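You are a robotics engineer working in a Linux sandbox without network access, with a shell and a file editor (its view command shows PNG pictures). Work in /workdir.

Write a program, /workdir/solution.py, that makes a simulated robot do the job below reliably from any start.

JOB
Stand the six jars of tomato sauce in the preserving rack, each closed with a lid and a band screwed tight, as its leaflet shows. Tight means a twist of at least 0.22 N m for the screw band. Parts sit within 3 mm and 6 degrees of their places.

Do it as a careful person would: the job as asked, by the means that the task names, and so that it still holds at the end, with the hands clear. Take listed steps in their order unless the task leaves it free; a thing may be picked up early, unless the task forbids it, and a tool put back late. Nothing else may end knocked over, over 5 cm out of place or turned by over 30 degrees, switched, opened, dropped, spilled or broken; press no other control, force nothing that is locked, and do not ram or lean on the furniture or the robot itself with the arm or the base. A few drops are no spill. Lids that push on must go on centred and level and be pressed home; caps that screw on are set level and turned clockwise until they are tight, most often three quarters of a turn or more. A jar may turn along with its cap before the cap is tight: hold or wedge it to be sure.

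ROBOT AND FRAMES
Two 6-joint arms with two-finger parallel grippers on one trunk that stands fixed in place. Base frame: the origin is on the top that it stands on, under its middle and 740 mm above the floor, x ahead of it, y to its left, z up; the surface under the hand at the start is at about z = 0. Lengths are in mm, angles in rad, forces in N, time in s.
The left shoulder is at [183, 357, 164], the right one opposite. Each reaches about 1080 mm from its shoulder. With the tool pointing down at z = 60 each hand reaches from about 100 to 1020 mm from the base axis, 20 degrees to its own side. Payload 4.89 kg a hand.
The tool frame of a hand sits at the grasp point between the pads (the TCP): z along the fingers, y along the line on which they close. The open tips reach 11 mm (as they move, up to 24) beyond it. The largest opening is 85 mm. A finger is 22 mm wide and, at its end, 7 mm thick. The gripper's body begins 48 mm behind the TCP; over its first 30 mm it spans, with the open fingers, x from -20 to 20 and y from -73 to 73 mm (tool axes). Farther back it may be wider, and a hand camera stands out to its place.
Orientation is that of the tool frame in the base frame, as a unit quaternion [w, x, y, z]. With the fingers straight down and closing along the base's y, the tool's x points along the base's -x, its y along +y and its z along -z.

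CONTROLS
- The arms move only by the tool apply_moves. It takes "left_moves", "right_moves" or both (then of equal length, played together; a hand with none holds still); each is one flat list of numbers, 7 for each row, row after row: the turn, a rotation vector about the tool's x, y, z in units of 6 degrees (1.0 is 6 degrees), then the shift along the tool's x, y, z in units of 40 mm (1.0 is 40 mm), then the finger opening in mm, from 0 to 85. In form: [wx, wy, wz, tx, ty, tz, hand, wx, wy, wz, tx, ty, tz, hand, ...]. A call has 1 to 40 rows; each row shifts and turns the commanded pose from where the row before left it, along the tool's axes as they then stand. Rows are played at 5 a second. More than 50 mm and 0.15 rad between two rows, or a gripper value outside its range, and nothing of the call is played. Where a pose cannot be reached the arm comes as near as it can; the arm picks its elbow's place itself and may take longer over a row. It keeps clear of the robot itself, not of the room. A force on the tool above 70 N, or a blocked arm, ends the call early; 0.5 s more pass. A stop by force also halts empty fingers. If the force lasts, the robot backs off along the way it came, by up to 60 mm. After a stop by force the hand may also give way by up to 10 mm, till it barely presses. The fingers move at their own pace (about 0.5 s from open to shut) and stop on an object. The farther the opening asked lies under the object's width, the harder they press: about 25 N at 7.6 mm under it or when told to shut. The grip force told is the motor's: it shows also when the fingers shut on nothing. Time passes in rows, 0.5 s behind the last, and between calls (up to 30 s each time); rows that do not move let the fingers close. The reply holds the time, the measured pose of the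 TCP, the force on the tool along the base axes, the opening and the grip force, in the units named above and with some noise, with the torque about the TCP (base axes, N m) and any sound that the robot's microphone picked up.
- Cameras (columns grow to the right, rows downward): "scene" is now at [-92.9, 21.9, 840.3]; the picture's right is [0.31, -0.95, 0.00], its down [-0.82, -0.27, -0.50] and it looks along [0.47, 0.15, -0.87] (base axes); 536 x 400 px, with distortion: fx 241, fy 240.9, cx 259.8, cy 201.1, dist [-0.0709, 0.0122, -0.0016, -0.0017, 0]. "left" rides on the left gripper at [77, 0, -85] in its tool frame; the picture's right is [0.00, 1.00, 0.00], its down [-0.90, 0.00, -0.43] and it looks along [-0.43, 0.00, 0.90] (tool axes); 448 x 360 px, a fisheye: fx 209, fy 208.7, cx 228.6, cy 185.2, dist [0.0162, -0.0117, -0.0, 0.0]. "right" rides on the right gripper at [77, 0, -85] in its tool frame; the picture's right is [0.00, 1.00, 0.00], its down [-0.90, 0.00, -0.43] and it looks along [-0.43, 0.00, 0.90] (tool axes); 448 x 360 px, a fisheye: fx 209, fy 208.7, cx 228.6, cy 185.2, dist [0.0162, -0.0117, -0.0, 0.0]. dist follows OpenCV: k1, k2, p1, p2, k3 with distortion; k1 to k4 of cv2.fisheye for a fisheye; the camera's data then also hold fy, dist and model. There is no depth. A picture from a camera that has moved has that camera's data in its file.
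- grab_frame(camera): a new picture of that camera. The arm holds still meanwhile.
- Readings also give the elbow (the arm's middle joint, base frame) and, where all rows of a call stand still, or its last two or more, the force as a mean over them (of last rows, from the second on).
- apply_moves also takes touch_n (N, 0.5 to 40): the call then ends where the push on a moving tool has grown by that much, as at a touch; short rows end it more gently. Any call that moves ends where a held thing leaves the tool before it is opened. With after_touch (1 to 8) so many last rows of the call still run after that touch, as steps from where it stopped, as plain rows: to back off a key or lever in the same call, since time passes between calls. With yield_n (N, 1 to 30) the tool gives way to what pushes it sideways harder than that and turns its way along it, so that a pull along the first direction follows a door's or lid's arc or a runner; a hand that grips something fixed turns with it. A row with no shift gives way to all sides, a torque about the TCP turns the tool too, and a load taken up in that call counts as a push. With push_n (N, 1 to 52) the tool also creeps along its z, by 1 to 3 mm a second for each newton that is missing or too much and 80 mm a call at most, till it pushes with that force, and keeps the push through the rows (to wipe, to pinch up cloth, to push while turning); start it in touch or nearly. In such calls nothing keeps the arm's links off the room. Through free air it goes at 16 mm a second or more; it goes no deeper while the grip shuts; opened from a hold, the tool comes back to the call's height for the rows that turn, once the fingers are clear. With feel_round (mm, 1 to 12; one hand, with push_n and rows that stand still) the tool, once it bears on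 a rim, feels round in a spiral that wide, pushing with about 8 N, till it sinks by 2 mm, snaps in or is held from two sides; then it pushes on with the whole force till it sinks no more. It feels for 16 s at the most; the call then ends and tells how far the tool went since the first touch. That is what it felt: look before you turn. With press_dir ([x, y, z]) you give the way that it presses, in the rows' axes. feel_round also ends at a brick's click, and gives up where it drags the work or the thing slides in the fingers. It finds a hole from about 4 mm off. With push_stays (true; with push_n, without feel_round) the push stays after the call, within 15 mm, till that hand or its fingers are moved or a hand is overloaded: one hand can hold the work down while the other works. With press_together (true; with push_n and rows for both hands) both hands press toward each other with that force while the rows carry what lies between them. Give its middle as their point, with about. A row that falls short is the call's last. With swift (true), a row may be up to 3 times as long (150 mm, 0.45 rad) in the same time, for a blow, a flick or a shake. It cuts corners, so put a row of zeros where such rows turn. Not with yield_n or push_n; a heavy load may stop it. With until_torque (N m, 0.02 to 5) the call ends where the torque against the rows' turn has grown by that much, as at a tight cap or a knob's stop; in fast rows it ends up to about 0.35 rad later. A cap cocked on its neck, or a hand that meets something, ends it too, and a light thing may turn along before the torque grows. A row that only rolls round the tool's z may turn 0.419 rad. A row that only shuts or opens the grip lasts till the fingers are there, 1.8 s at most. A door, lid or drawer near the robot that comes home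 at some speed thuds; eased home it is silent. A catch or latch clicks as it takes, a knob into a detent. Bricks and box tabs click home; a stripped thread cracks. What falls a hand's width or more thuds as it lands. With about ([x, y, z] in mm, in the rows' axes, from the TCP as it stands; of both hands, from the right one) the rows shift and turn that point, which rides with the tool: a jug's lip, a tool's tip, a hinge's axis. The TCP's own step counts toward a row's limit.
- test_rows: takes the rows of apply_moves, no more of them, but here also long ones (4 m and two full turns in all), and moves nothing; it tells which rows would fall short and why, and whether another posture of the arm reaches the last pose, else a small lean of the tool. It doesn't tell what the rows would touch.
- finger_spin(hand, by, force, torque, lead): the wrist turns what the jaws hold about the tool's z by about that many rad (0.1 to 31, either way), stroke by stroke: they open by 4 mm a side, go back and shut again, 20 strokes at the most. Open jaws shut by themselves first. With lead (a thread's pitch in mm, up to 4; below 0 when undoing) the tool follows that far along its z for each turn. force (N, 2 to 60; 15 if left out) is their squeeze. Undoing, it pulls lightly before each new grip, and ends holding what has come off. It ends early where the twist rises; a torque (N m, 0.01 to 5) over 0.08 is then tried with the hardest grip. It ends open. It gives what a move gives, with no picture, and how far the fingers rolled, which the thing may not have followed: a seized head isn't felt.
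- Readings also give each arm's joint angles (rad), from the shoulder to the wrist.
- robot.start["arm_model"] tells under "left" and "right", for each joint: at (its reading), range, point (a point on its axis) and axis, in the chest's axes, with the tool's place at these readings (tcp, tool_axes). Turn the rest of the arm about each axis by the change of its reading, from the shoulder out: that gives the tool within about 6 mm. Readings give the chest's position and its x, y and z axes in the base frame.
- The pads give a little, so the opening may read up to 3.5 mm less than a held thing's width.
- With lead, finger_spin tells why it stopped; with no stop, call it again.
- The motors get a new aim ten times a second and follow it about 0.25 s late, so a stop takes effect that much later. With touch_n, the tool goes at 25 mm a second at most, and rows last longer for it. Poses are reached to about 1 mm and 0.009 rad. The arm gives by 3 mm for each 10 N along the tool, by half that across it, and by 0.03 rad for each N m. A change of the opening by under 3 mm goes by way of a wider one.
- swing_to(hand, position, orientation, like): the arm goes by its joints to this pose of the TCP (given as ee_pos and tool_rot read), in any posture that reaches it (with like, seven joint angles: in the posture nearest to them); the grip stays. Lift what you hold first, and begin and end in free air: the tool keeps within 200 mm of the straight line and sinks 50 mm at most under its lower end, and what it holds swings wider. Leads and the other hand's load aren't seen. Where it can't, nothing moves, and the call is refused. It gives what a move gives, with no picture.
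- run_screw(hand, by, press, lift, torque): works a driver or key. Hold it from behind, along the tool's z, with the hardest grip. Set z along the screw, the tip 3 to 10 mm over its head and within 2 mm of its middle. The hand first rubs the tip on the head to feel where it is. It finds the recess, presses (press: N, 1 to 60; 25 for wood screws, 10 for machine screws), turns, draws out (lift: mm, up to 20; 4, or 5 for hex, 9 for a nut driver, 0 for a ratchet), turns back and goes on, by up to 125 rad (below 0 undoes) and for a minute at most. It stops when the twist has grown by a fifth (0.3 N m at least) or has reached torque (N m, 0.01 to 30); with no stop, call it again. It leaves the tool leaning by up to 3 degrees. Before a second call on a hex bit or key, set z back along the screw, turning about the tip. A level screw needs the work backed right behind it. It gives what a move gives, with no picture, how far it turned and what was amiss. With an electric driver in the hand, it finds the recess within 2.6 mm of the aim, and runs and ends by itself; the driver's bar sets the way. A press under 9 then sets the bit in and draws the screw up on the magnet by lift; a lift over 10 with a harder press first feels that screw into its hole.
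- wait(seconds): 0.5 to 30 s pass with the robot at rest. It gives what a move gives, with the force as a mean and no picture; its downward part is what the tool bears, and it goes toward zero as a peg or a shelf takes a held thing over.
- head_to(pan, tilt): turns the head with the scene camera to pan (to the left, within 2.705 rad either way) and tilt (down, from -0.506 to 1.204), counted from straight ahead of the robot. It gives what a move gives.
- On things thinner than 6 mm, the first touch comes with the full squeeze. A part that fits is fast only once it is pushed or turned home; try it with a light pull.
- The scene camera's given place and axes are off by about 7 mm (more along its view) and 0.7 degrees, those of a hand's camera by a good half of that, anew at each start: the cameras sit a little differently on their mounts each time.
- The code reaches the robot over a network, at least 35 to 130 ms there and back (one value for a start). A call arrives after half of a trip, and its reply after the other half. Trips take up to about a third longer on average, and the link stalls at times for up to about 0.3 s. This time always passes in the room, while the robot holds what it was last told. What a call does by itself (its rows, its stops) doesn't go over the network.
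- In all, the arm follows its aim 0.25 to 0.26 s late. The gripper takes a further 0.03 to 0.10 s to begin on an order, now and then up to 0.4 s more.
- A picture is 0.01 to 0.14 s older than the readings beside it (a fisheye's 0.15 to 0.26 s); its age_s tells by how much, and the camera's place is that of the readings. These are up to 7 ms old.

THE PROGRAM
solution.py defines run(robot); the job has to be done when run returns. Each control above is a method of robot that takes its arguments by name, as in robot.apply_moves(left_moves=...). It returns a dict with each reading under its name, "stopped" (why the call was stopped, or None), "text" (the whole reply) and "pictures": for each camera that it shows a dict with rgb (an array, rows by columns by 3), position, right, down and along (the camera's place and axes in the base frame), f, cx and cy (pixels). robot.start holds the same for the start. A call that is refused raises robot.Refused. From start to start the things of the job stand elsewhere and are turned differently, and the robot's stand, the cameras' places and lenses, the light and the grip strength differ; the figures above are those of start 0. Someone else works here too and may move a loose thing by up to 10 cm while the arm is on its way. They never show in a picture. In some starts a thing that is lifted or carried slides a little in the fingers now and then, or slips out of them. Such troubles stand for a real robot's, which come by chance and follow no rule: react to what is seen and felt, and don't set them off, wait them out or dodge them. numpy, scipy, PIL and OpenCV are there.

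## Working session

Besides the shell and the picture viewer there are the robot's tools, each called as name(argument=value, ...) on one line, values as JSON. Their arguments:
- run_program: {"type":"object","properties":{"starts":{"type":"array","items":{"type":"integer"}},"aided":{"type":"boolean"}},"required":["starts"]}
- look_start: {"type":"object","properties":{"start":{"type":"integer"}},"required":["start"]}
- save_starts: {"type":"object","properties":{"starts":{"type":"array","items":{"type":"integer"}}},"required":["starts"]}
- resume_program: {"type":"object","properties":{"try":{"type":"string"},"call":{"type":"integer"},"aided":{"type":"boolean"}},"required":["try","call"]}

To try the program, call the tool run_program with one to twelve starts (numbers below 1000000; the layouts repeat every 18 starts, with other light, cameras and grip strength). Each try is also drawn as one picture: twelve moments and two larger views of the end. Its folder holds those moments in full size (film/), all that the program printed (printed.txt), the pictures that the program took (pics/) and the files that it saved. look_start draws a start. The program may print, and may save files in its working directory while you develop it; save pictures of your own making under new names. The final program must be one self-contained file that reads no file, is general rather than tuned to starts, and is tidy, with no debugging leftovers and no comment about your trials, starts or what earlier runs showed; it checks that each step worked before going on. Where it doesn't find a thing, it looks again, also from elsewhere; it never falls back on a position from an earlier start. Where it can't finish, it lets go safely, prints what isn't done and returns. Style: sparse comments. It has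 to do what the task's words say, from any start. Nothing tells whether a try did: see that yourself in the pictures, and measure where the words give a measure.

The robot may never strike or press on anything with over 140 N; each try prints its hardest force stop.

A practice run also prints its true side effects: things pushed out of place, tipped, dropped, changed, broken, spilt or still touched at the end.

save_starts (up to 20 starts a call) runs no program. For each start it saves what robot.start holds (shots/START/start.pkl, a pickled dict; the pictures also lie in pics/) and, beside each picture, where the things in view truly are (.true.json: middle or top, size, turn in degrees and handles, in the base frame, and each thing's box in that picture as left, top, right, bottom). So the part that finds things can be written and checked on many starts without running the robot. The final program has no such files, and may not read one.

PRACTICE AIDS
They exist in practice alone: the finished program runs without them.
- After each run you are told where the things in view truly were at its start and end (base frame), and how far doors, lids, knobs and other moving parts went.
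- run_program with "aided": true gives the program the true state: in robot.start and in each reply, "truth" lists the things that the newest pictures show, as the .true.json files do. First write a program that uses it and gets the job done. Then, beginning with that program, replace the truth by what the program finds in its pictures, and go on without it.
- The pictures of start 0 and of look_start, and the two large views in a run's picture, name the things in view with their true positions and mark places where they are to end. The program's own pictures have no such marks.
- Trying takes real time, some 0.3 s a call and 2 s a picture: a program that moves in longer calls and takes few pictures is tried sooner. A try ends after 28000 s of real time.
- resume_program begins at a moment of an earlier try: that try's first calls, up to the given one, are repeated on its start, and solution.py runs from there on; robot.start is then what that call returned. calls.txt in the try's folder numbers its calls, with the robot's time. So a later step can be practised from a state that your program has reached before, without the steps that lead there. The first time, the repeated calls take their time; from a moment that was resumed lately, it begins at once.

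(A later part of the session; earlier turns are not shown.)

```bash
cd /workdir && cat src/d_drive.py src/e_plan.py
```

```text
class Driver:
    """Moves the arms and keeps track of what they were told and where they are."""

    def __init__(self, robot):
        self.robot, self.reading = robot, dict(robot.start)
        self.arms = [Arm(name, robot.start['arm_model'][name]['point'][0]) for name in ('left', 'right')]
        for arm in self.arms:
            self.catch_up(arm)

    def other(self, arm):
        return self.arms[arm is self.arms[0]]

    def read(self, arm, what):
        return np.array(self.reading[f'{arm.name}_{what}'], float)

    def measured(self, arm):
        return self.read(arm, 'ee_pos'), Rotation.from_quat(np.roll(self.read(arm, 'tool_rot'), -1)).as_matrix()

    def catch_up(self, arm):
        arm.aim = position, axes = self.measured(arm)
        yaw, pitch = np.arctan2(-axes[0, 1], axes[1, 1]), np.arctan2(axes[2, 0], -axes[2, 2])
        arm.pose = arm.unwound([*position, yaw, pitch])

    def rows(self, arm, poses):
        (position, axes), rows = arm.aim, []
        for pose, turned in zip(poses, frames(poses)):
            turn = Rotation.from_matrix(axes.T @ turned).as_rotvec() / np.radians(6)
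            rows += [*turn, *(axes.T @ (pose[:3] - position) / 40), arm.opening]
            position, axes = pose[:3], turned
        return [round(float(value), 5) for value in rows]

    def play(self, arm, poses, **options):
        """Runs through the poses, one a row; returns why it stopped early, if it did."""
        for first in range(0, len(poses), 40):
            part = np.array(poses[first:first + 40])
            reply = self.robot.apply_moves(**{f'{arm.name}_moves': self.rows(arm, part)}, **options)
            self.reading.update(reply)
            arm.pose, arm.aim = part[-1], (part[-1, :3], frames(part[-1]))
            stopped = reply['stopped'] or next((key for key in reply if 'out of reach' in key), None)
            if stopped:
                self.catch_up(arm)
                return stopped
        return None

    def move(self, arm, poses, **options):
        for _ in range(5):
            stopped = self.play(arm, poses, **options)
            if not stopped:
                return
            # The robot takes the end of a press with the fingertips for the loss of a held thing.
            if arm.held or 'left the tool' not in stopped:
                break
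            poses = poses[np.linalg.norm((poses - arm.pose) * [1, 1, 1, 200, 200], axis=1).argmin():]
        raise Trouble(f'the {arm.name} arm was stopped: {stopped}')

    def follow(self, arm, corners, step=45.):
        """Goes in straight lines from corner to corner and comes to rest."""
        poses = [arm.pose]
        for corner in corners:
            poses += list(line(poses[-1], corner, step)[1:])
        self.move(arm, [(poses[0] + poses[1]) / 2, *poses[1:-1], (poses[-2] + 2 * poses[-1]) / 3, poses[-1]])

    def rise(self, arm, z, step=25.):
        """Goes straight up toward z as far as the arm reaches."""
        if z > arm.pose[2] + 1:
            poses = line(arm.pose, raised(arm.pose, z - arm.pose[2]), 5)
            goal = poses[np.cumprod(arm.body(poses[1:])[2]).sum()]
            self.follow(arm, [goal], step)

    def roll(self, arm, by, rate=.4, **options):
        turns = np.linspace(0, by, int(abs(by) / rate) + 2)
        self.move(arm, arm.pose + turns[:, None] * [0, 0, 0, 1, 0], **options)

    def grip(self, arm, opening):
        if opening != arm.opening:
            arm.opening = opening
            self.move(arm, [arm.pose])

    def settle(self, arm, pose):
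        """Takes out what is left between the pose asked for and the one measured."""
        errors = []  #dev
        for _ in range(3):
            position, axes = self.measured(arm)
            errors.append(position - pose[:3])  #dev
            if apart(position, pose) < .45 and abs(position[2] - pose[2]) < .8 and np.abs(axes - frames(pose)).max() < .008:
                break
            self.catch_up(arm)
            self.move(arm, [pose, pose])
        note('settle', *errors, self.measured(arm)[0] - pose[:3])  #dev

    def touch(self, arm, z, force=4.):
        """Goes down, to z at the lowest, till it meets something; returns the height of that, or -inf."""
        met = self.play(arm, line(arm.pose, raised(arm.pose, z - arm.pose[2]), 3)[1:], touch_n=force)
        note('touch', self.reading['stopped'], self.read(arm, 'ee_pos'), self.read(arm, 'ft_force'))  #dev
        return self.read(arm, 'ee_pos')[2] if met or self.read(arm, 'ft_force')[2] > force / 2 else -np.inf

    def feel_in(self, arm):
        """Feels round with what the hand bears on till that sinks into its opening."""
        down = [float(value) for value in -frames(arm.pose)[2]]
        self.play(arm, [arm.pose] * 3, push_n=8, feel_round=5, press_dir=down)
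        note('felt', self.reading['stopped'], [v for k, v in self.reading.items() if 'first touch' in k])  #dev
        self.catch_up(arm)

    def reachable(self, arm, corners):
        poses = np.vstack([line(a, b, 150, 1.)[1:] for a, b in zip([arm.pose, *corners], corners)])
        reply = self.robot.test_rows(**{f'{arm.name}_moves': self.rows(arm, poses[:40])})
        return not any('fall short' in key for key in reply)


# ---------------------------------------------------------------- planning

@dataclass(frozen=True)
class Grip:
    """How a kind of part is held; heights are those of its foot, except z, which is counted from there."""
    depth: float
    z: float
    wide: float
    loose: float
    entry: float
    seat: float
    steepest_on_bench: float
    steepest_in_rack: float


GRIPS = {JAR: Grip(depth=12, z=50, wide=70, loose=59, entry=20, seat=4, steepest_on_bench=1, steepest_in_rack=.7),
         LID: Grip(depth=19, z=7, wide=62, loose=54, entry=74, seat=68, steepest_on_bench=.7, steepest_in_rack=.5),
         BAND: Grip(depth=17, z=14, wide=70, loose=59, entry=83, seat=69, steepest_on_bench=1, steepest_in_rack=0)}
STEPS = (JAR, LID, BAND)
PITCHES = (0, .25, .45, .65, .95, -.25, -.45, -.65, -.9)
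PARKS = (0, -.9, .8, 1.5)
FINGER_TIP, FINGER_SIDE = 22., 11.
SHOULDER_OUT, SHOULDER_GAP = 180., 54.
TRAVEL_Z, ARM_GAP, LEAST_ROOM, YAW_STEP = 135., 28., 3., np.pi / 12


@dataclass(eq=False)
class Part:
    kind: Kind
    at: np.ndarray
    sightings: list = None


@dataclass(eq=False)
class Place:
    at: np.ndarray
    slot: int = None


@dataclass(eq=False)
class Transfer:
    cost: float
    arm: Arm
    park: float
    part: Part
    pick: np.ndarray
    place: Place


def holding(kind, foot, yaw, pitch):
    """The pose in which the fingers hold a part whose foot is here."""
    grip = GRIPS[kind]
    z = max(grip.z, 4 + (FINGER_TIP - grip.depth) * np.cos(pitch) + FINGER_SIDE * abs(np.sin(pitch)))
    return np.r_[foot + z * UP - grip.depth * frames([0, 0, 0, yaw, pitch])[:, 2], yaw, pitch]


class Planner:
    """Knows what stands where and finds grasps and routes that keep clear of it."""

    def __init__(self, driver):
        self.driver, self.room, self.rack, self.parts = driver, Room(), Rack(), []
        self.random, self.tried = np.random.default_rng(0), []

    def posts(self, without=None):
        posts = [[*part.at[:2], part.kind.radius, part.kind.height] for part in self.parts if part is not without]
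        return posts + ([] if self.rack.at is None else self.rack.posts(getattr(without, 'slot', None)))

    def fence(self, closed):
        """A shoulder clears open jars but not closed ones, so an arm near the rack may then swing only so far."""
        rings = np.array([self.rack.ring(slot) for slot in range(6)])
        for arm in self.driver.arms:
            away, (x, y, _) = apart(rings, arm.base), (rings - arm.base).T
            spread = np.arccos(np.minimum((away ** 2 + SHOULDER_OUT ** 2 - SHOULDER_GAP ** 2)
                                          / (2 * away * SHOULDER_OUT), 1))
            swings = arm.side * np.arctan2(y, x) + np.pi / 2 - spread
            arm.most_swing = swings[closed & (spread > 0)].min(initial=MOST_SWING)

    def clearance(self, arm, idle=None, without=None, swing=-np.inf, **hand):
        """A function that tells how much room the arm has in each of some poses."""
        other, posts = self.driver.other(arm), self.posts(without)
        others = np.concatenate(other.body((other.pose if idle is None else idle)[None])[:2], 1)

        def room(poses):
            links, balls, allowed = arm.body(poses, **hand)
            allowed &= arm.swing(poses) < max(arm.most_swing, swing)
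            links, balls = links[allowed], balls[allowed]
            moving = np.concatenate([links[:, 5:], balls], 1)
            result = np.full(len(poses), -99.)
            result[allowed] = np.min([self.room.clearance(moving, posts), gap(balls, links[:, :19]) - ARM_GAP,
                                      gap(np.concatenate([links, balls], 1), others) - ARM_GAP], 0)
            return result
        return room

    def open_bench(self):
        """For each cell of the bench, how far off the nearest thing is."""
        cells = level_grid(Room.X, Room.Y, 10.)
        bases = [[*arm.base[:2], 100, 100] for arm in self.driver.arms]
        return self.room.clearance(np.dstack([cells, 0 * cells[..., 0]])[:, :, None], self.posts() + bases)

    def harm(self, arm):
        """A function that tells how bad it would be to lose the held part in each of some poses."""
        free, offset = self.open_bench(), frames(arm.pose) @ arm.foot

        def harm(poses):
            cell = (poses[..., :2] + offset[:2] - [Room.X[0], Room.Y[0]]) / Room.CELL
            beside = ndimage.map_coordinates(free, np.moveaxis(cell, -1, 0), order=1) - arm.held.kind.radius
            return 4 * np.clip(1 - beside / 9, 0, 1) + np.maximum(poses[..., 2] + offset[2] - 25, 0) / 80
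        return harm

    def route(self, arm, goal):
        room, start = self.clearance(arm, swing=arm.swing(arm.pose) + .05), arm.pose
        if room(goal[None])[0] < 0:
            note('no room', arm.name, goal, room(goal[None]))  #dev
            return None
        harm, lowest = arm.held and self.harm(arm), min(start[2], goal[2])
        lifts = [raised(end, by) for end in (start, goal) for by in (25, 50, 90, 150, lowest - end[2])]
        for spread in (.7, 1.2, 2):
            share = self.random.random((130, 1))
            stops = start + share * (goal - start) + self.random.normal(0, spread, (130, 5)) * [110, 110, 70, .4, 0]
            stops[:, 2] = np.maximum(stops[:, 2], lowest)
            if arm.held:
                outward = stops[::2, :2] - self.rack.at[:2]
                stops[::2, :2] += outward * np.maximum(150 / apart(outward, [0, 0]) - 1, 0)[:, None]
            corners = find_route(start, goal, np.vstack([lifts, stops]), room, harm)
            if corners is not None and self.driver.reachable(arm, list(corners[1:])):
                return corners[1:]
            note('no route', arm.name, start, goal, room(np.array([start, goal])), corners)  #dev
        return None

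    def hover(self, arm, pose):
        """The pose above this one, at travelling height if there is room."""
        poses = np.array([raised(pose, lift) for lift in np.linspace(55, max(TRAVEL_Z - pose[2], 55), 6)])
        return poses[np.cumprod(self.clearance(arm)(poses[1:]) > 8).sum()]

    def viewpoint(self, arm, hover):
        """A pose a little behind this one, from which the camera looks down past the fingers and what they hold."""
        back = 68 if arm.held else np.clip(60 - 110 * hover[4], 0, 60)
        ways = ((1, 0), (1, .7), (1, -.7)) + (((1, 1.2), (1, -1.2)) if arm.held else ((.5, 0), (0, 0)))
        poses = np.array([hover + np.r_[back * share * unit(hover[3] + aside), up, 0, 0]
                          for share, aside in ways for up in (0, 25, 50, 80, 110)])
        merit = np.minimum(self.clearance(arm)(poses), 10) - .04 * np.arange(len(poses))
        if arm.held:
            too_low = np.maximum(hover[2] - 110 * hover[4] - poses[:, 2], 0)
            merit -= .4 * self.harm(arm)(poses) + .02 * too_low
        return poses[merit.argmax()]

    def holds(self, arm, kind, target, pitches, idle=None):
        """For each pitch, the best pose for holding a part of this kind at the target, and its cost."""
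        grip, slot = GRIPS[kind], getattr(target, 'slot', None)
        turns = np.arange(24) * YAW_STEP
        outward = 0 if slot is None else self.rack.turn + slot * np.pi / 3
        foot = target.at if slot is None else target.at + grip.seat * UP
        poses = arm.unwound([holding(kind, foot, outward + turn, pitch) for pitch, turn in product(pitches, turns)])
        room = self.clearance(arm, idle, target, opening=grip.wide if slot is None else grip.loose, load=NO_LOAD)
        least = room(poses)
        steepest = grip.steepest_on_bench if slot is None else grip.steepest_in_rack
        least[np.abs(poses[:, 4]) > steepest] = 0
        for lift in (20, 55):
            open_ = least > LEAST_ROOM
            least[open_] = np.minimum(least[open_], room(raised(poses[open_], lift)))
        least = least.reshape(len(pitches), -1)
        cost = np.where(least > LEAST_ROOM, 30 / np.clip(least, LEAST_ROOM, 30), np.inf)
        cost += .15 * np.abs(poses[:, 3] - arm.bearing(poses)[0]).reshape(cost.shape) + 2 * np.abs(pitches)[:, None]
        for tried in (pose for *what, pose in self.tried if what == [arm, kind]):
            cost += 10 * (np.abs(poses - tried) < [20, 20, 20, .45, .1]).all(1).reshape(cost.shape)
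        if slot is not None:
            cost += .6 * (1 - np.cos(turns))
        if slot is not None and kind is BAND:
            steps = np.cumprod([np.roll(least, k, 1) > LEAST_ROOM for k in range(1, 9)], 0).sum(0)
            cost = np.where(steps > 2, cost + .5 * (8 - steps), np.inf)
        return poses.reshape(len(pitches), -1, 5)[np.arange(len(pitches)), cost.argmin(1)], cost.min(1)

    def slots(self, kind):
        return [Place(self.rack.ring(slot), slot) for slot, count in enumerate(self.rack.filled)
                if count == STEPS.index(kind)]

    def spots(self, near):
        """Free places on the bench, the nearest first."""
        cells = level_grid(Room.X, Room.Y)[self.open_bench() > 62]
        cells = cells[(cells[:, 0] >= 120) & (cells[:, 0] < 640)]
        spots = []
        for cell in cells[np.argsort(apart(cells, near))]:
            if all(apart(cell, spot.at) > 55 for spot in spots):
                spots.append(Place(cell))
        return spots[:24]

    def idle(self, arm, park):
        """The other arm's pose when it is parked like this, if there is room for that."""
        other = self.driver.other(arm)
        pose = other.parked(park)
        balls = np.concatenate(other.body(pose[None])[:2], 1)[:, 5:]
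        return pose if self.room.clearance(balls, [])[0] > MARGIN else None

    def transfer(self, parts, places, pitches, parks):
        """The cheapest way to take one of the parts to one of the places in a single grasp."""
        for park in parks:
            found = []
            for arm in self.driver.arms:
                idle = self.idle(arm, park)
                if idle is None:
                    continue
                picks = [(part, *self.holds(arm, part.kind, part, pitches, idle)) for part in parts]
                picks = [pick for pick in picks if np.isfinite(pick[2]).any()]
                puts = [(place, self.holds(arm, parts[0].kind, place, pitches, idle)[1]) for place in places if picks]
                for (part, poses, taking), (place, putting) in product(picks, puts):
                    cost = taking + putting + apart(part.at, place.at) / 200 + 1.5 * (arm.pose[2] > 500)
                    if np.isfinite(cost.min()):
                        found.append(Transfer(cost.min(), arm, park, part, poses[cost.argmin()], place))
            if found:
                return min(found, key=lambda transfer: transfer.cost)
        return None

    def next_transfer(self, kind):
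        """Takes a part straight to the rack where it can, and else to a spot from which it can."""
        parts, slots = [part for part in self.parts if part.kind is kind], self.slots(kind)
        if not parts:
            raise Trouble(f'no loose {kind.name} is to be seen')
        direct = self.transfer(parts, slots, (0,), PARKS[:1]) or self.transfer(parts, slots, PITCHES, PARKS)
        if direct:
            return direct
        spots = self.spots((parts[0].at + self.rack.at) / 2)
        for pitches, parks in (((0,), PARKS[:1]), (PITCHES, PARKS)):
            for spot in spots:
                if self.transfer([Part(kind, spot.at)], slots, pitches, parks):
                    relay = self.transfer(parts, [spot], PITCHES, PARKS)
                    if relay:
                        return relay
        raise Trouble(f'no {kind.name} can be brought to the rack')

    def in_reach(self, part):
        return any(np.isfinite(self.holds(arm, part.kind, part, (0,), self.driver.other(arm).parked(0))[1][0])
                   for arm in self.driver.arms)

    def fetch_in(self):
        """A transfer, with the fence lifted, of a part that would be left beyond it."""
        beyond = [part for part in self.parts for arm in self.driver.arms
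                  if arm.swing(np.r_[part.at, 0, 0]) > arm.most_swing - .1 and not self.in_reach(part)]
        for part in beyond:
            spots = [spot for spot in self.spots(self.rack.at) if self.in_reach(Part(part.kind, spot.at))]
            self.fence(False)
            relay = self.transfer([part], spots[:8], PITCHES, PARKS)
            if relay:
                return relay
            self.fence(True)
        return None

    def turner(self, slot):
        """The arm that can best turn what is in this ring, where the other one is to wait, and a pose for it."""
        for park, arm in product(PARKS, sorted(self.driver.arms, key=lambda arm: arm.pose[2])):
            idle = self.idle(arm, park)
            if idle is not None:
                poses, cost = self.holds(arm, BAND, Place(self.rack.ring(slot), slot), (0,), idle)
                if np.isfinite(cost[0]):
                    return arm, park, poses[0]
        raise Trouble('there is no room for the hand over a jar')

    def sweep(self, arm, slot, pose):
        """The widest range of yaws, highest first, through which the upright hand can turn at this place."""
        poses = np.tile(pose, (60, 1))
        poses[:, 3] = arm.bearing(pose)[0] + np.linspace(2.9, -2.9, 60)
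        runs, count = ndimage.label(self.clearance(arm, without=Place(pose, slot))(poses) > 1)
        if not count:
            raise Trouble('there is no room to turn the band')
        yaws = poses[runs == np.bincount(runs)[1:].argmax() + 1, 3]
        return yaws[0], yaws[-1]
```

```bash
cd /workdir && cat src/a_head.py src/b_view.py src/b2_see.py src/c2_bench.py src/c3_rack.py
```

```text
"""Stands six jars in the preserving rack, lays a lid on each and screws a band down tight on it."""
from dataclasses import dataclass
from itertools import product

import cv2
import numpy as np
from scipy import ndimage, optimize, sparse
from scipy.spatial.transform import Rotation


UP = np.array([0., 0., 1.])
SURE = .24


class Trouble(Exception):
    """A step did not work out."""


def wrap(angle, period=2 * np.pi):
    return (angle + period / 2) % period - period / 2


def unit(angle):
    return np.stack([np.cos(angle), np.sin(angle)], -1)


def apart(a, b):
    return np.linalg.norm(np.asarray(a)[..., :2] - np.asarray(b)[..., :2], axis=-1)


# ---------------------------------------------------------------- pictures

class View:
    """A picture with its camera; mount is the camera's turn and shift from where it is said to be."""

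    def __init__(self, shot, mount):
        self.rgb, self.mount = shot['rgb'], mount
        self.position = np.array(shot['position'], float)
        self.axes = np.array([shot['right'], shot['down'], shot['along']], float).T
        self.focal = np.array([shot['f'], shot.get('fy', shot['f'])])
        self.centre = np.array([shot['cx'], shot['cy']])
        self.dist, self.fisheye = np.array(shot['dist'], float), shot['model'] == 'fisheye'

    def place(self):
        return self.position + self.axes @ self.mount[3:], self.axes @ cv2.Rodrigues(self.mount[:3])[0]

    def project(self, points):
        position, axes = self.place()
        x, y, z = np.moveaxis((points - position) @ axes, -1, 0)
        k, off = self.dist, np.hypot(x, y) + 1e-9
        angle = np.arctan2(off, z)
        if self.fisheye:
            t = angle ** 2
            scale = angle * (1 + t * (k[0] + t * (k[1] + t * (k[2] + t * k[3])))) / off
            u, v = x * scale, y * scale
        else:
            x, y = x / z, y / z
            t = x * x + y * y
            scale = 1 + t * (k[0] + t * (k[1] + t * k[4]))
            u = x * scale + 2 * k[2] * x * y + k[3] * (t + 2 * x * x)
            v = y * scale + 2 * k[3] * x * y + k[2] * (t + 2 * y * y)
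        return np.where((angle < 1.3)[..., None], np.stack([u, v], -1) * self.focal + self.centre, -99.)

    def shows(self, pixels):
        inside = ((pixels > 3) & (pixels < np.array(self.rgb.shape[1::-1]) - 4)).all(-1)
        return inside & (apart(pixels, self.centre) < 1.06 * self.focal[0])

    def on_level(self, pixels, z):
        flat = ((np.asarray(pixels, float) - self.centre) / self.focal).reshape(-1, 1, 2)
        flat = (cv2.fisheye if self.fisheye else cv2).undistortPoints(flat, np.eye(3), self.dist).reshape(-1, 2)
        position, axes = self.place()
        rays = np.column_stack([flat, np.ones(len(flat))]) @ axes.T
        return position + rays * ((z - position[2]) / np.minimum(rays[:, 2:], -1e-3))


def sample(image, pixels):
    """The image's values at these pixels, zero outside it."""
    flat = pixels.reshape(-1, pixels.shape[-2], 2).astype(np.float32)
    return cv2.remap(image, flat, None, cv2.INTER_LINEAR).reshape(pixels.shape[:-1] + image.shape[2:])


def chroma(rgb):
    logs = np.log(rgb + 2)
    return logs[..., 1] - logs[..., 0], logs[..., 2] - logs[..., 1]


def level_grid(xs, ys, z=0.):
    return np.stack(np.broadcast_arrays(xs[:, None], ys[None], z), -1)


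def wood_tint(views):
    """The commonest warm colour on the bench, against which all colours of that camera are judged."""
    bench = level_grid(np.arange(0., 520, 8), np.arange(-500., 900, 8))
    seen = np.vstack([sample(cv2.blur(view.rgb.astype(np.float32), (3, 3)), view.project(bench)).reshape(-1, 3)
                      for view in views])
    tints = np.column_stack(chroma(seen[seen[:, 0] > 45]))
    counts, reds, blues = np.histogram2d(*tints.T, 30, [(-.7, -.1), (-.8, -.22)])
    row, column = np.unravel_index(ndimage.gaussian_filter(counts, 1.5).argmax(), counts.shape)
    tint = np.array([reds[row], blues[column]])
    for _ in range(4):
        tint = tints[np.linalg.norm(tints - tint, axis=1) < .12].mean(0)
    return tint


def classify(view, tint):
    """Gives the view a map, from 0 to 1, for each material."""
    rgb = cv2.GaussianBlur(view.rgb.astype(np.float32), (0, 0), .6)
    a, b = chroma(rgb)
    a, b = a - np.float32(tint[0]), b - np.float32(tint[1])
    grey = (.6 * a + .8 * b) / .4
    wood = (np.abs(grey + .06) < .46) & (np.abs(b - 1.6 * a) < .15) & (rgb[..., 0] > 25)
    view.light = np.log(rgb[..., 1] + 6)
    lit = np.clip((rgb[..., 0] - 12) / 12, 0, 1)
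    groove = cv2.morphologyEx(view.light, cv2.MORPH_BLACKHAT, cv2.getStructuringElement(cv2.MORPH_ELLIPSE, (13, 13)))
    view.maps = {'wood': wood.astype(np.float32), 'grey': np.clip(grey, 0, 1), 'red': np.clip(-a / .7, 0, 1) * lit,
                 'brass': np.clip(np.minimum(1.6 * a - b, -1.3 * b) / .4, 0, 1) * lit,
                 'groove': np.tanh(groove / .4), 'light': view.light, 'sauce': np.clip(-a, -.3, .35),
                 'any': np.dstack([view.light, 1.5 * a, 1.5 * b])}


def shown(view, colour, points):
    return sample(view.maps[colour], view.project(points))


def circle(radius, z, count=72):
    return np.column_stack([radius * unit(np.arange(count) * 2 * np.pi / count), np.full(count, float(z))])


@dataclass(frozen=True)
class Kind:
    name: str
    colour: str
    shape: tuple
    radius: float
    height: float

    def points(self):
        return np.vstack([circle(radius, z) for radius, z in self.shape])

    def middle(self):
        return np.mean([z for _, z in self.shape]) * UP


JAR = Kind('jar', 'red', ((24, 3), (24, 50), (18.5, 59)), 26, 70)
LID = Kind('lid', 'grey', ((21.5, 9), (21.5, 15)), 21.5, 15)
BAND = Kind('band', 'brass', ((26, 0), (26, 21)), 26, 21)
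SAUCE = Kind('sauce', 'sauce', ((24, 24), (24, 54), (18.5, 63)), 24, 63)
RACK = Kind('rack', 'grey', ((101, 0), (101, 4)), 101, 20)


def outline(view, points, count=64):
    """Points evenly spread round the outline of a convex body, and the outline's normals in the picture."""
    pixels = view.project(points)
    hull = cv2.convexHull(pixels.astype(np.float32), returnPoints=False).ravel()
    hull = np.r_[hull, hull[0]]
    along = np.r_[0, np.cumsum(np.linalg.norm(np.diff(pixels[hull], axis=0), axis=1))]
    marks = np.linspace(0, along[-1], count, endpoint=False)
    rim = np.column_stack([np.interp(marks, along, column) for column in points[hull].T])
    pixels = view.project(rim)
    tangent = np.roll(pixels, -1, 0) - np.roll(pixels, 1, 0)
    return rim, tangent[:, ::-1] * [1, -1] / (np.linalg.norm(tangent, axis=1, keepdims=True) + 1e-9)


def find_edges(image, pixels, normals, reach):
    """How far along each normal the image falls most steeply, and by how much."""
    steps = np.arange(-reach - 1.5, reach + 1.51, .5)
    profile = sample(image, pixels[:, None] + steps[:, None] * normals[:, None])
    fall = profile[:, :-4] - profile[:, 4:]
    best = (fall * (1 - .35 * (steps[2:-2] / reach) ** 2))[:, 1:-1].argmax(1) + 1
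    before, peak, after = (fall[np.arange(len(fall)), best + k] for k in (-1, 0, 1))
    return steps[best + 2] + np.clip(.25 * (after - before) / (2 * peak - before - after + 1e-4), -.5, .5), peak


@dataclass
class Sighting:
    kind: Kind
    view: View
    at: np.ndarray
    support: float
    pixel: np.ndarray

    def again(self):
        """The place by the camera's latest calibration."""
        return self.view.on_level(self.pixel, self.kind.middle()[2])[0] - self.kind.middle()


def fit(view, kind, at, doubt=8., free=np.eye(3)[:2]):
    """Shifts the outline of a thing, along the free directions, till it lies on the edges of its colour."""
    at, points = np.array(at, float), kind.points()
    scale = view.focal[0] / np.linalg.norm(at + points[-1] - view.position)
    swell = 0.
    for reach in np.maximum(np.array([1, .6, .3, 0, 0]) * doubt * scale, 2).round():
        rim, normals = outline(view, at + points)
        pixels = view.project(rim)
        offset, strength = find_edges(view.maps[kind.colour], pixels, normals, reach)
        usable = (strength > .22) & view.shows(pixels)
        if usable.sum() < 12:
            return None
        slopes = np.column_stack([((view.project(rim + way) - pixels) * normals).sum(1) for way in free]
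                                 + [np.ones(len(rim))])
        step = np.r_[np.zeros(len(free)), swell]
        damping = np.diag([.01] * len(free) + [3.])
        for tolerance in (reach, reach / 2, .8, .5):
            weight = usable * np.minimum(strength * 2, 1) / (1 + ((offset - slopes @ step) / tolerance) ** 2) ** 2
            normal = slopes.T @ (weight[:, None] * slopes) + damping
            step = np.linalg.solve(normal, slopes.T @ (weight * offset))
        at, swell = at + step[:-1] @ free, step[-1]
    good = usable & (np.abs(offset - slopes @ step) < .8) & (abs(swell) < 1 + .5 * scale)
    return Sighting(kind, view, at, good.mean(), view.project(at + kind.middle()))


def search(score, at, reach):
    """The place near this one that scores best, and by how much it beats the places round about."""
    scores = []
    for steps in (np.arange(-reach, reach + .1, .7), np.linspace(-.8, .8, 9)):
        places = at + level_grid(steps, steps).reshape(-1, 3)
        scores.append(score(places))
        at = places[scores[-1].argmax()]
    return at, scores[1].max() - np.median(scores[0])


def outline_match(view, kind, places):
    """How clearly the colour of this kind of thing ends along its outline at each of these places."""
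    rim, normals = outline(view, places.mean(0) + kind.points(), 48)
    pixels = view.project(places[:, None] + rim - places.mean(0))
    inner, outer = (sample(view.maps[kind.colour], pixels + way * normals) for way in (-1.3, 1.3))
    return (np.tanh((inner - outer) / .25) * view.shows(pixels)).mean(-1)


def stands_on_bench(seen):
    view, kind = seen.view, seen.kind
    rim, normals = outline(view, seen.at + kind.points())
    pixels = view.project(rim)
    scale = view.focal[0] / np.linalg.norm(seen.at - view.position)
    if seen.support < .5 or sample(view.maps['wood'], pixels + (2 + 6 * scale) * normals).mean() < .5:
        return False
    if kind is not LID:
        return True
    middle, ring = (sample(view.light, view.project(seen.at + circle(r, LID.height, 12))) for r in (2, 12))
    bench = sample(view.light, pixels + (2 + 6 * scale) * normals)
    return np.percentile(ring, 25) - middle.min() < .1 and np.median(ring) > np.median(bench) + .15


def detect(view, kind):
    """All things of this kind that the view shows standing on the bench."""
    mask = (view.maps[kind.colour] > .55).astype(np.uint8)
    if kind.colour == 'grey':
        mask = cv2.morphologyEx(mask, cv2.MORPH_OPEN, np.ones((5, 5), np.uint8))
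    _, _, stats, centres = cv2.connectedComponentsWithStats(mask)
    found = []
    for area, at in zip(stats[1:, cv2.CC_STAT_AREA], view.on_level(centres, kind.middle()[2])[1:]):
        size = np.pi * (kind.radius * view.focal[0] / np.linalg.norm(at - view.position)) ** 2
        if -100 < at[0] < 900 and area > 20 and .25 * size < area < 2.6 * size:
            seen = fit(view, kind, [at[0], at[1], 0], .45 * kind.radius)
            if seen and stands_on_bench(seen) and all(apart(seen.at, other.at) > 30 for other in found):
                found.append(seen)
    return found


def gather(sightings, least=2):
    """Groups the sightings of one thing; the most often seen things come first."""
    groups = []
    while sightings:
        near = [[other for other in sightings if other.kind is seen.kind and apart(seen.at, other.at) < 18]
                for seen in sightings]
        group = max(near, key=len)
        if len(group) < least:
            break
        groups.append(group)
        sightings = [seen for seen in sightings if apart(seen.at, group[0].at) > 36]
    return groups


def calibrate(groups, mounts):
    """Adjusts the cameras' mounts till their views agree on where the things are, and returns those places."""
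    by_view = {}
    for index, group in enumerate(groups):
        for seen in group:
            by_view.setdefault(seen.view, []).append([index, seen.kind.middle()[2], *seen.pixel, seen.support ** 2])
    by_view = {view: np.array(rows) for view, rows in by_view.items()}
    expected = np.tile([.006] * 3 + [3.] * 3, len(mounts))

    def misfit(values):
        for mount, value in zip(mounts, values[:len(expected)].reshape(-1, 6)):
            mount[:] = value
        places = values[len(expected):].reshape(-1, 2)
        errors = [(view.project(np.column_stack([places[rows[:, 0].astype(int)], rows[:, 1]])) - rows[:, 2:4])
                  * rows[:, 4:] for view, rows in by_view.items()]
        return np.r_[np.vstack(errors).ravel(), .15 * values[:len(expected)] / expected]

    guess = np.r_[np.ravel(mounts), np.ravel([np.median([seen.at[:2] for seen in group], 0) for group in groups])]
    best = optimize.least_squares(misfit, guess, loss='soft_l1', f_scale=.2, max_nfev=30,
                                  x_scale=np.r_[expected, np.ones(2 * len(groups))]).x
    misfit(best)
    return best[len(expected):].reshape(-1, 2)



def square(mm):
    return np.ones((int(mm / Room.CELL),) * 2, np.uint8)


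def bare_bench(view):
    """Which cells of the bench the view shows to be plain wood."""
    plain = cv2.erode(view.maps['wood'] * (view.maps['groove'] < .7), np.ones((3, 3)))
    bare = sample(plain, view.project(level_grid(Room.X, Room.Y))) > .5
    return ndimage.binary_opening(bare, square(30))


def blank_out(view, balls):
    for ball in balls:
        rim = view.project(ball[:3] + circle(1.15 * ball[3], 0, 12) @ view.axes.T)
        if (rim != -99).all():
            cv2.fillConvexPoly(view.maps['wood'], rim.astype(np.int32), 0)


def find_walls(bare, least=20):
    """Where the bench ends to the left and at the back; it takes so many cells in a line to count as bench."""
    across, along = bare[Room.X > 150].sum(0) >= least, bare.sum(1) >= 20
    if not (across.any() and along.any()):
        raise Trouble('the bench is not to be seen')
    return Room.Y[across].max() + Room.CELL, Room.X[along].max() + Room.CELL


def guess_heights(bare, known):
    """Small unknown things are taken to be low, large ones to rise toward the back as a leaning board does."""
    cells = level_grid(Room.X, Room.Y)
    covered = ~bare & (apart(cells[..., None, :], known) > known[:, 2]).all(-1)
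    large = ndimage.binary_opening(ndimage.binary_closing(covered & (cells[..., 0] > 200), square(30)), square(110))
    behind = np.cumsum(np.maximum.accumulate(large, 0), 0) * Room.CELL
    return np.maximum(covered * 35., np.minimum(1.7 * behind, 280))


def edge_match(view, colour, places, radius, z, sign, width):
    """How clearly the colour changes across a level circle at each of these places; sign 1 if it falls outward."""
    outward = circle(1, 0, 48)
    rim = places[:, None] + np.reshape(radius, (-1, 1)) * outward + z * UP
    step = outward * width * np.linalg.norm(rim.mean((0, 1)) - view.position) / view.focal[0]
    inner, outer = view.project(rim - step), view.project(rim + step)
    change = sample(view.maps[colour], inner) - sample(view.maps[colour], outer)
    change = np.linalg.norm(change, axis=-1) if change.ndim == 3 else change * sign
    return (np.tanh(change / .25) * view.shows(outer)).mean(-1)


class Rack:
    """Where the rack stands and how far each of its six rings is filled."""
    PITCH_CIRCLE = 68.5

    def __init__(self):
        self.at, self.turn = None, 0.
        self.filled = [0] * 6
        self.play = np.zeros((6, 3))

    def ring(self, slot, turn=0.):
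        return self.at + np.r_[self.PITCH_CIRCLE * unit(self.turn + turn + slot * np.pi / 3), 0]

    def jar(self, slot):
        return self.ring(slot) + self.play[slot]

    def fill(self, slot, at):
        self.filled[slot] += 1
        self.play[slot] = at - self.ring(slot)

    def posts(self, without=None):
        posts = [[*self.at[:2], 101, 20], [*self.at[:2], 12, 103]]
        for slot, count in enumerate(self.filled):
            if count and slot != without:
                at = self.jar(slot)[:2]
                posts += [[*at, 26, 54], [*at, *((22, 74), (22, 83), (26, 85))[count - 1]]]
        return posts

    def match(self, view, slot, places, width=.8, band_top=85.):
        """How well the view agrees with what is uppermost in this ring being at these places."""
        if self.filled[slot] == 0:
            outer_wall = ((view.position - places.mean(0)) @ circle(1, 0, 48).T) > 29
            radius, sign = np.where(outer_wall, 30.2, 27.5), np.where(outer_wall, -1, 1)
            return (edge_match(view, 'light', places, radius, 4, sign, width)
                    + edge_match(view, 'light', places, radius, 20, -sign, width)) / 2
        if self.filled[slot] == 1:
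            return .6 * outline_match(view, SAUCE, places) + .4 * edge_match(view, 'any', places, 18, 63, 0, width)
        if self.filled[slot] == 2:
            return edge_match(view, 'any', places, 21.5, 82, 0, width)
        return (edge_match(view, 'brass', places, 16.4, band_top - .5, -1, width)
                + edge_match(view, 'any', places, 26, band_top - 1, 0, width)) / 2

    def shows_more(self, view, slot):
        """Whether a view from above shows the next part to be in this ring already."""
        colour, radius, z = (('red', 10, 63), ('grey', 10, 83), ('brass', 22, 88))[self.filled[slot]]
        return shown(view, colour, self.jar(slot) + circle(radius, z)).mean() > .5

    def best_place(self, view, slot, reach=7., **options):
        return search(lambda places: self.match(view, slot, places, **options), self.jar(slot), reach)

    def locate(self, view):
        """Finds the rack again in a view from above."""
        steps = np.arange(-132., 133, 6)
        places = self.at + level_grid(steps, steps).reshape(-1, 3)
        plate, around = (shown(view, 'wood', places[:, None] + np.vstack([circle(r, 4, 30) for r in radii])).mean(1)
                         for radii in ((60, 80, 94), (109, 124)))
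        seen = fit(view, RACK, places[(around - plate).argmax()])
        if seen is None or seen.support < .2 or (around - plate).max() < .3:
            return False
        before, self.at = self.at, seen.at
        turns = np.radians(np.arange(-30, 30, .5))
        score = sum(self.match(view, slot, np.array([self.ring(slot, turn) for turn in turns]), 1.2) for slot in range(6))
        score = ndimage.gaussian_filter1d(score, 2, mode='wrap')
        self.turn += turns[score.argmax()]
        self.play[:] = 0
        found = [self.best_place(view, slot, 4.2) for slot in range(6)]
        note('locate', apart(before, self.at), seen.support, score.max() - np.median(score), [f[1] for f in found])  #dev
        shifts = np.array([at - self.ring(slot) for slot, (at, _) in enumerate(found)])
        self.at = self.at + np.median(shifts, 0)
        return np.median([sure for _, sure in found]) > .08

    def measure(self, view, slot, **options):
        """Where exactly the next part is to go in this ring; None if the rack is not where it was."""
        plate = self.at + np.vstack([circle(r, 4) for r in (50, 70, 90)])
        at, sure = self.best_place(view, slot, **options)
        note('measure', shown(view, 'wood', plate).mean(), sure, at - self.jar(slot))  #dev
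        if shown(view, 'wood', plate).mean() > .15 or sure < SURE or apart(at, self.jar(slot)) > 6.5:
            return None
        self.at = self.at + at - self.jar(slot)
        return at
```

```bash
cd /workdir && cat src/c_arm.py src/x_dev.py; cat tmp/st2.py; cat lg.sh; cat tmp/ed.py
```

```text
# ---------------------------------------------------------------- arms and room
# A pose is (x, y, z, yaw, pitch). At yaw 0 the hand's camera is on the side toward -x;
# a pitch leans the fingers about their closing line.

SHOULDER_Z, UPPER_ARM, FOREARM, SIDESTEP, WRIST_LINK, HAND_LENGTH = 164., 425., 392., 134., 100., 242.
MOST_SPIN, MOST_SWING = 2.95, 2.3
MARGIN = 14.
NO_LOAD = np.zeros((0, 4))


def frames(poses):
    poses = np.asarray(poses, float)
    c, s, cp, sp = np.cos(poses[..., 3]), np.sin(poses[..., 3]), np.cos(poses[..., 4]), np.sin(poses[..., 4])
    return np.stack([np.stack([-c * cp, -s * cp, sp], -1), np.stack([-s, c, 0 * c], -1),
                     np.stack([-c * sp, -s * sp, -cp], -1)], -1)


def raised(pose, by):
    return pose + np.array([0, 0, by, 0, 0])


def line(a, b, step=45., turn=0.14):
    count = max(np.linalg.norm(b[:3] - a[:3]) / step, np.linalg.norm(b[3:] - a[3:]) / turn, 1)
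    return np.linspace(a, b, int(np.ceil(count - 1e-6)) + 1)


def hand_balls(opening):
    half = opening / 2
    balls = [(0, 0, -200, 42), (0, 0, -160, 42), (0, 0, -120, 45), (0, 0, -88, 38), (-42, 0, -85, 18),
             (50, 0, -103, 14), (81, 0, -93, 22)]
    for side in (-1, 1):
        balls += [(5, side * (half + 4), 13, 6), (-5, side * (half + 4), 13, 6), (0, side * (half + 6), -3, 11),
                  (0, side * (half + 17), -28, 17), (0, side * (half / 2 + 30), -62, 22), (0, side * 16, -66, 22)]
    return np.array(balls, float)


class Arm:
    def __init__(self, name, base):
        self.name, self.base, self.side = name, np.array([base[0], base[1], 0.]), np.sign(base[1])
        self.pose = self.aim = None
        self.opening, self.most_swing = 85., MOST_SWING
        self.drop()

    def take(self, part, position, axes):
        """Notes where in the hand the part is; the fingers have centred it between them."""
        kind = part.kind
        self.held, self.held_pitch = part, self.pose[4]
        self.foot = (part.at - position) @ axes * [1, 0, 1]
        shell = np.vstack([circle(kind.radius - 8, z, 8) for z in np.arange(8, kind.height, 27)])
        self.load = np.column_stack([self.foot + shell @ axes, np.full(len(shell), 9)])

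    def drop(self):
        self.held, self.held_pitch, self.foot, self.load = None, 0., None, NO_LOAD

    def bearing(self, wrist):
        away = wrist[..., :2] - self.base[:2]
        out = np.sqrt(np.maximum((away ** 2).sum(-1) - SIDESTEP ** 2, 1.))
        return np.arctan2(away[..., 1], away[..., 0]) + self.side * np.arctan2(SIDESTEP, out), out

    def swing(self, poses):
        """How far the arm is swung out to its own side."""
        return self.side * self.bearing(poses[..., :3] - HAND_LENGTH * frames(poses)[..., 2])[0]

    def unwound(self, poses):
        """The same poses with the yaw on the turn that the wrist can reach."""
        poses = np.array(poses, float)
        bearing = self.side * self.swing(poses)
        poses[..., 3] = bearing + wrap(poses[..., 3] - bearing)
        return poses

    def parked(self, swing):
        bearing = self.side * min(swing, self.most_swing - .05)
        ahead, inward = unit(bearing), unit(bearing - self.side * np.pi / 2)
        return np.array([*(self.base[:2] + 300 * ahead + SIDESTEP * inward), 680, bearing, 0])

    def body(self, poses, opening=None, load=None):
        """Balls (x, y, z, radius) round the links and round the hand, and which poses the joints allow."""
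        axes = frames(poses)
        fingers = axes[..., 2]
        wrist = poses[:, :3] - HAND_LENGTH * fingers
        bearing, out = self.bearing(wrist)
        ahead = np.column_stack([unit(bearing), 0 * bearing])
        inward = self.side * np.cross(ahead, UP)
        link = np.cross(np.cross(ahead, UP), fingers)
        link /= np.linalg.norm(link, axis=1, keepdims=True)
        reach = out - WRIST_LINK * (link * ahead).sum(1)
        rise = wrist[:, 2] - WRIST_LINK * link[:, 2] - SHOULDER_Z
        span = np.hypot(reach, rise)
        lean = np.arctan2(reach, rise) - np.arccos(np.clip(
            (UPPER_ARM ** 2 + span ** 2 - FOREARM ** 2) / (2 * UPPER_ARM * span), -1, 1))
        spin = np.arctan2((axes[..., 1] * link).sum(1), -(axes[..., 0] * link).sum(1))
        allowed = ((span > 160) & (span < 805) & (out > 60) & (np.abs(spin) < MOST_SPIN)
                   & (np.abs(bearing) < MOST_SWING) & (np.abs(poses[:, 3] - bearing) < np.pi + .3))

        shoulder = self.base + SHOULDER_Z * UP + 0 * ahead
        elbow = shoulder + UPPER_ARM * (np.sin(lean)[:, None] * ahead + np.cos(lean)[:, None] * UP)
        bend = wrist - WRIST_LINK * link - SIDESTEP * inward
        links = [(shoulder + z * UP, 0, r) for z, r in ((-140, 78), (-70, 62), (15, 66))]
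        links += [(shoulder, 85, 62), (shoulder, 160, 66)]
        links += [(shoulder + (elbow - shoulder) * t, 138, 52) for t in np.linspace(.15, .85, 6)]
        links += [(elbow, 160, 66), (elbow, 85, 60), (elbow, 10, 62)]
        links += [(elbow + (bend - elbow) * t, 7, 45) for t in np.linspace(.17, .85, 5)]
        links += [(bend, 0, 52), (bend, 65, 42), (bend - 10 * link, SIDESTEP, 52), (wrist, 0, 54)]
        links = np.stack([np.column_stack([at + aside * inward, np.full(len(at), r)]) for at, aside, r in links], 1)

        balls = np.vstack([hand_balls(self.opening if opening is None else opening),
                           self.load if load is None else load])
        centres = poses[:, None, :3] + balls[:, :3] @ axes.transpose(0, 2, 1)
        hand = np.concatenate([centres, np.broadcast_to(balls[:, 3:], centres.shape[:2] + (1,))], -1)
        return links, hand, allowed


def gap(a, b):
    between = np.linalg.norm(a[..., :, None, :3] - b[..., None, :, :3], axis=-1)
    return (between - a[..., :, None, 3] - b[..., None, :, 3]).min((-1, -2))


class Room:
    CELL = 10.
    X, Y = np.arange(-150., 900., CELL), np.arange(-900., 1300., CELL)
    POLE = np.array([[0, 0, 54, 50], [-25, 0, 36, 900], [12, 0, 36, 145], [46, 0, 37, 145]], float)

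    def __init__(self):
        self.left_wall = self.back_wall = 0.
        self.set_heights(np.zeros((len(self.X), len(self.Y))))

    def set_heights(self, heights):
        self.heights = heights
        free = (np.arange(40) * self.CELL)[None, None] >= heights[..., None]
        self.distance = (ndimage.distance_transform_edt(free) - .5) * self.CELL

    def clearance(self, balls, posts):
        """Least room round each set of balls; posts are upright cylinders (x, y, radius, top)."""
        centre, radius = balls[..., :3], balls[..., 3]
        cell = (centre - [self.X[0], self.Y[0], 0]) / self.CELL
        room = ndimage.map_coordinates(self.distance, np.moveaxis(cell, -1, 0), order=1, mode='nearest')
        room = np.minimum(room, np.minimum(self.left_wall - centre[..., 1], self.back_wall - centre[..., 0]))
        posts = np.vstack([self.POLE, *posts])
        beside = np.maximum(apart(centre[..., None, :], posts) - posts[:, 2], 0)
        above = np.maximum(centre[..., 2:] - posts[:, 3], 0)
        return (np.minimum(room, np.hypot(beside, above).min(-1)) - radius).min(-1)


def find_route(start, goal, stops, clearance, toll):
    """The cheapest chain of straight, clear moves from start to goal by way of any of the stops."""
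    nodes = np.vstack([start, goal, stops])
    room = clearance(nodes)
    keep = np.r_[True, True, room[2:] > MARGIN]
    nodes, need = nodes[keep], np.minimum(room[keep] - 1.5, MARGIN)
    if room[1] < 0:
        return None
    steps = nodes[:, None] - nodes[None]
    cost = np.hypot(np.linalg.norm(steps[..., :3], axis=-1), 250 * np.linalg.norm(steps[..., 3:], axis=-1)) + 40
    if toll:
        cost *= 1 + np.mean([toll(nodes[None] + share * steps) for share in np.linspace(.04, .96, 12)], 0)
    clear = set()
    for _ in range(600):
        before = sparse.csgraph.dijkstra(cost, indices=0, return_predecessors=True)[1]
        if before[1] < 0:
            return None
        chain = [1]
        while chain[0]:
            chain.insert(0, before[chain[0]])
        for a, b in zip(chain, chain[1:]):
            if (a, b) not in clear:
                poses = line(nodes[a], nodes[b], 18, .12)
                way = np.linalg.norm(poses[:, None, :3] - nodes[[a, b], :3], axis=-1)
                if (clearance(poses) < np.minimum((need[[a, b]] + .08 * way).min(1), MARGIN)).any():
                    cost[a, b] = cost[b, a] = 0
                    break
                clear.add((a, b))
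        else:
            return nodes[chain]
    return None



# dev harness
import pickle, time, traceback
DEV = dict(meta=[], truth=None, robot=None, clock=0, log=open('log.txt', 'w'), t0=time.time())
np.set_printoptions(precision=2, suppress=True, linewidth=200)
def fmt(a):
    if isinstance(a, (float, np.floating)): return '%.3g' % a if abs(a) < 100 else '%.1f' % a
    if isinstance(a, (tuple, list)): return '(' + ' '.join(map(fmt, a)) + ')'
    if isinstance(a, np.ndarray) and a.ndim == 0: return fmt(float(a))
    if isinstance(a, np.ndarray) and a.ndim == 1: return '[' + ' '.join('%.2f' % v for v in a) + ']'
    return str(a)
def note(*a):
    print('%.0f c%d p%d' % (DEV['clock'], DEV.get('calls', 0), len(DEV['meta']) - 1), *map(fmt, a), file=DEV['log'], flush=True)
    if DEV['meta']: DEV['meta'][-1].setdefault('notes', []).append(a[0])
def truth_error(kind, at, seat=False):
    T = DEV['truth']
    if not T: return None
    if seat and kind is JAR:
        t = [t for t in T if 'rack' in t['name']]
        if not t: return None
        c = np.array(t[0]['centre'][:2]) + 68.5 * unit(np.radians(t[0]['yaw']) + np.arange(6) * np.pi / 3)
    else:
        name = {JAR: 'sauce', LID: 'lid', BAND: 'band'}[STEPS[STEPS.index(kind) - 1] if seat else kind]
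        c = np.array([t['centre'][:2] for t in T if name in t['name']] + [[9999, 9999]], float)
    d = at[:2] - c[apart(c, at).argmin()]
    return d if np.hypot(*d) < 20 else None
def note_held(job, arm, view=None):
    view = view or job.look(arm)
    p, R = job.driver.measured(arm); foot = p + R @ arm.foot
    ways = np.array([[*-unit(arm.pose[3]), 0], R[:, 1]])
    s = fit(view, arm.held.kind, foot, 4, ways)
    DEV['meta'][-1].update(held=(arm.held.kind.name, foot, arm.foot))
    note('held', s and (ways @ (s.at - foot), s.support))
def note_after(job, arm, slot, kind):
    view = job.look(arm); at = job.rack.jar(slot)
    s = fit(view, kind, at + GRIPS[kind].seat * UP, 4)
    DEV['meta'][-1].update(after=(kind.name, slot))
    note('after', kind.name, s and (s.at[:2] - at[:2], s.support), truth_error(kind, at))
class Spy:
    def __init__(self, robot): self.robot = robot; self.start = robot.start; self.Refused = robot.Refused
    def __getattr__(self, name):
        def call(**k):
            r = getattr(self.robot, name)(**k)
            DEV['clock'] = r.get('clock', DEV['clock']); DEV['calls'] = DEV.get('calls', 0) + 1
            if name == 'apply_moves' and r['stopped'] and 'as much as was asked' not in r['stopped']: note('STOPPED', r['stopped'])
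            if name == 'apply_moves' and any('sound' in key or 'hear' in key for key in r): note('SOUND', *[v for key, v in r.items() if 'sound' in key or 'hear' in key])
            if name == 'grab_frame':
                c = k['camera']; p = dict(r['pictures'][c]); p['png'] = cv2.imencode('.png', p.pop('rgb'))[1].tobytes()
                DEV['truth'] = r.get('truth'); job = DEV['job']; rack = job.rack
                DEV['meta'].append(dict(tag='', cam=c, shot=p, truth=r.get('truth'), mount=job.mounts[c].copy(), tint=job.tints.get(c), clock=DEV['clock'],
                    rack=(None if rack.at is None else rack.at.copy(), rack.turn, list(rack.filled), rack.play.copy()),
                    parts=[(q.kind.name, q.at.copy()) for q in job.planner.parts],
                    reading={k: v for k, v in job.driver.reading.items() if k not in ('pictures', 'truth', 'text', 'arm_model')}))
            return r
        return call
_init, _run = Job.__init__, run
def init(self, robot):
    _init(self, robot); DEV['job'] = self
Job.__init__ = init
MOST_TRIES = 4
def run(robot):
    try: _run(Spy(robot))
    except Exception: print(traceback.format_exc()[-900:])
    finally:
        note('end', 'real', time.time() - DEV['t0'], 'cpu', time.process_time()); pickle.dump(DEV['meta'], open('meta.pkl', 'wb'))
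import glob,re,sys
from collections import defaultdict
for f in sorted(glob.glob('runs/*/log.txt')):
    if int(f[5:8])<20: continue
    L=[l for l in open(f) if re.match(r'\d+ c',l)]; kind=None; out=[]; n=0
    for i,l in enumerate(L):
        w=l.split(); t=int(w[0])
        if w[3]=='pick': kind=w[4]
        if w[3]=='took': t0=t; n+=1; force=w[5]
        if w[3]=='lowered' and abs(float(w[4]))>1.5: out.append('%s%d:%.1f'%(kind[0],n,float(w[4])))
        if w[3]=='TROUBLE' and ('left the tool' in l or 'slipped' in l) and kind!='band': out.append('%s%d:DROP(%ds,%sN)'%(kind[0],n,t-t0,force))
    print(f[5:-8],n,*out)
#!/bin/bash
grep -E '^[0-9]+ c' runs/$1/log.txt | grep -vE "${2:- (settle|touch|felt|took|after|ring|below) }" | sed -E 's/stopped in row [0-9]+ \((left|right) hand\): //; s/; the commanded.*measured one//; s/ 0\.00\]/]/g; s/Place\(at=array\(//; s/,  *0\. *\]\),//; s/the force on the tool changed.*tool got/T/' | cut -c1-150
def sub(f,a,b):
    s=open('src/'+f).read(); assert s.count(a)==1,(f,a,s.count(a)); open('src/'+f,'w').write(s.replace(a,b))
def cut(f,a,b,new):
    s=open('src/'+f).read(); i=s.index(a); j=s.index(b,i); open('src/'+f,'w').write(s[:i]+new+s[j:])
```

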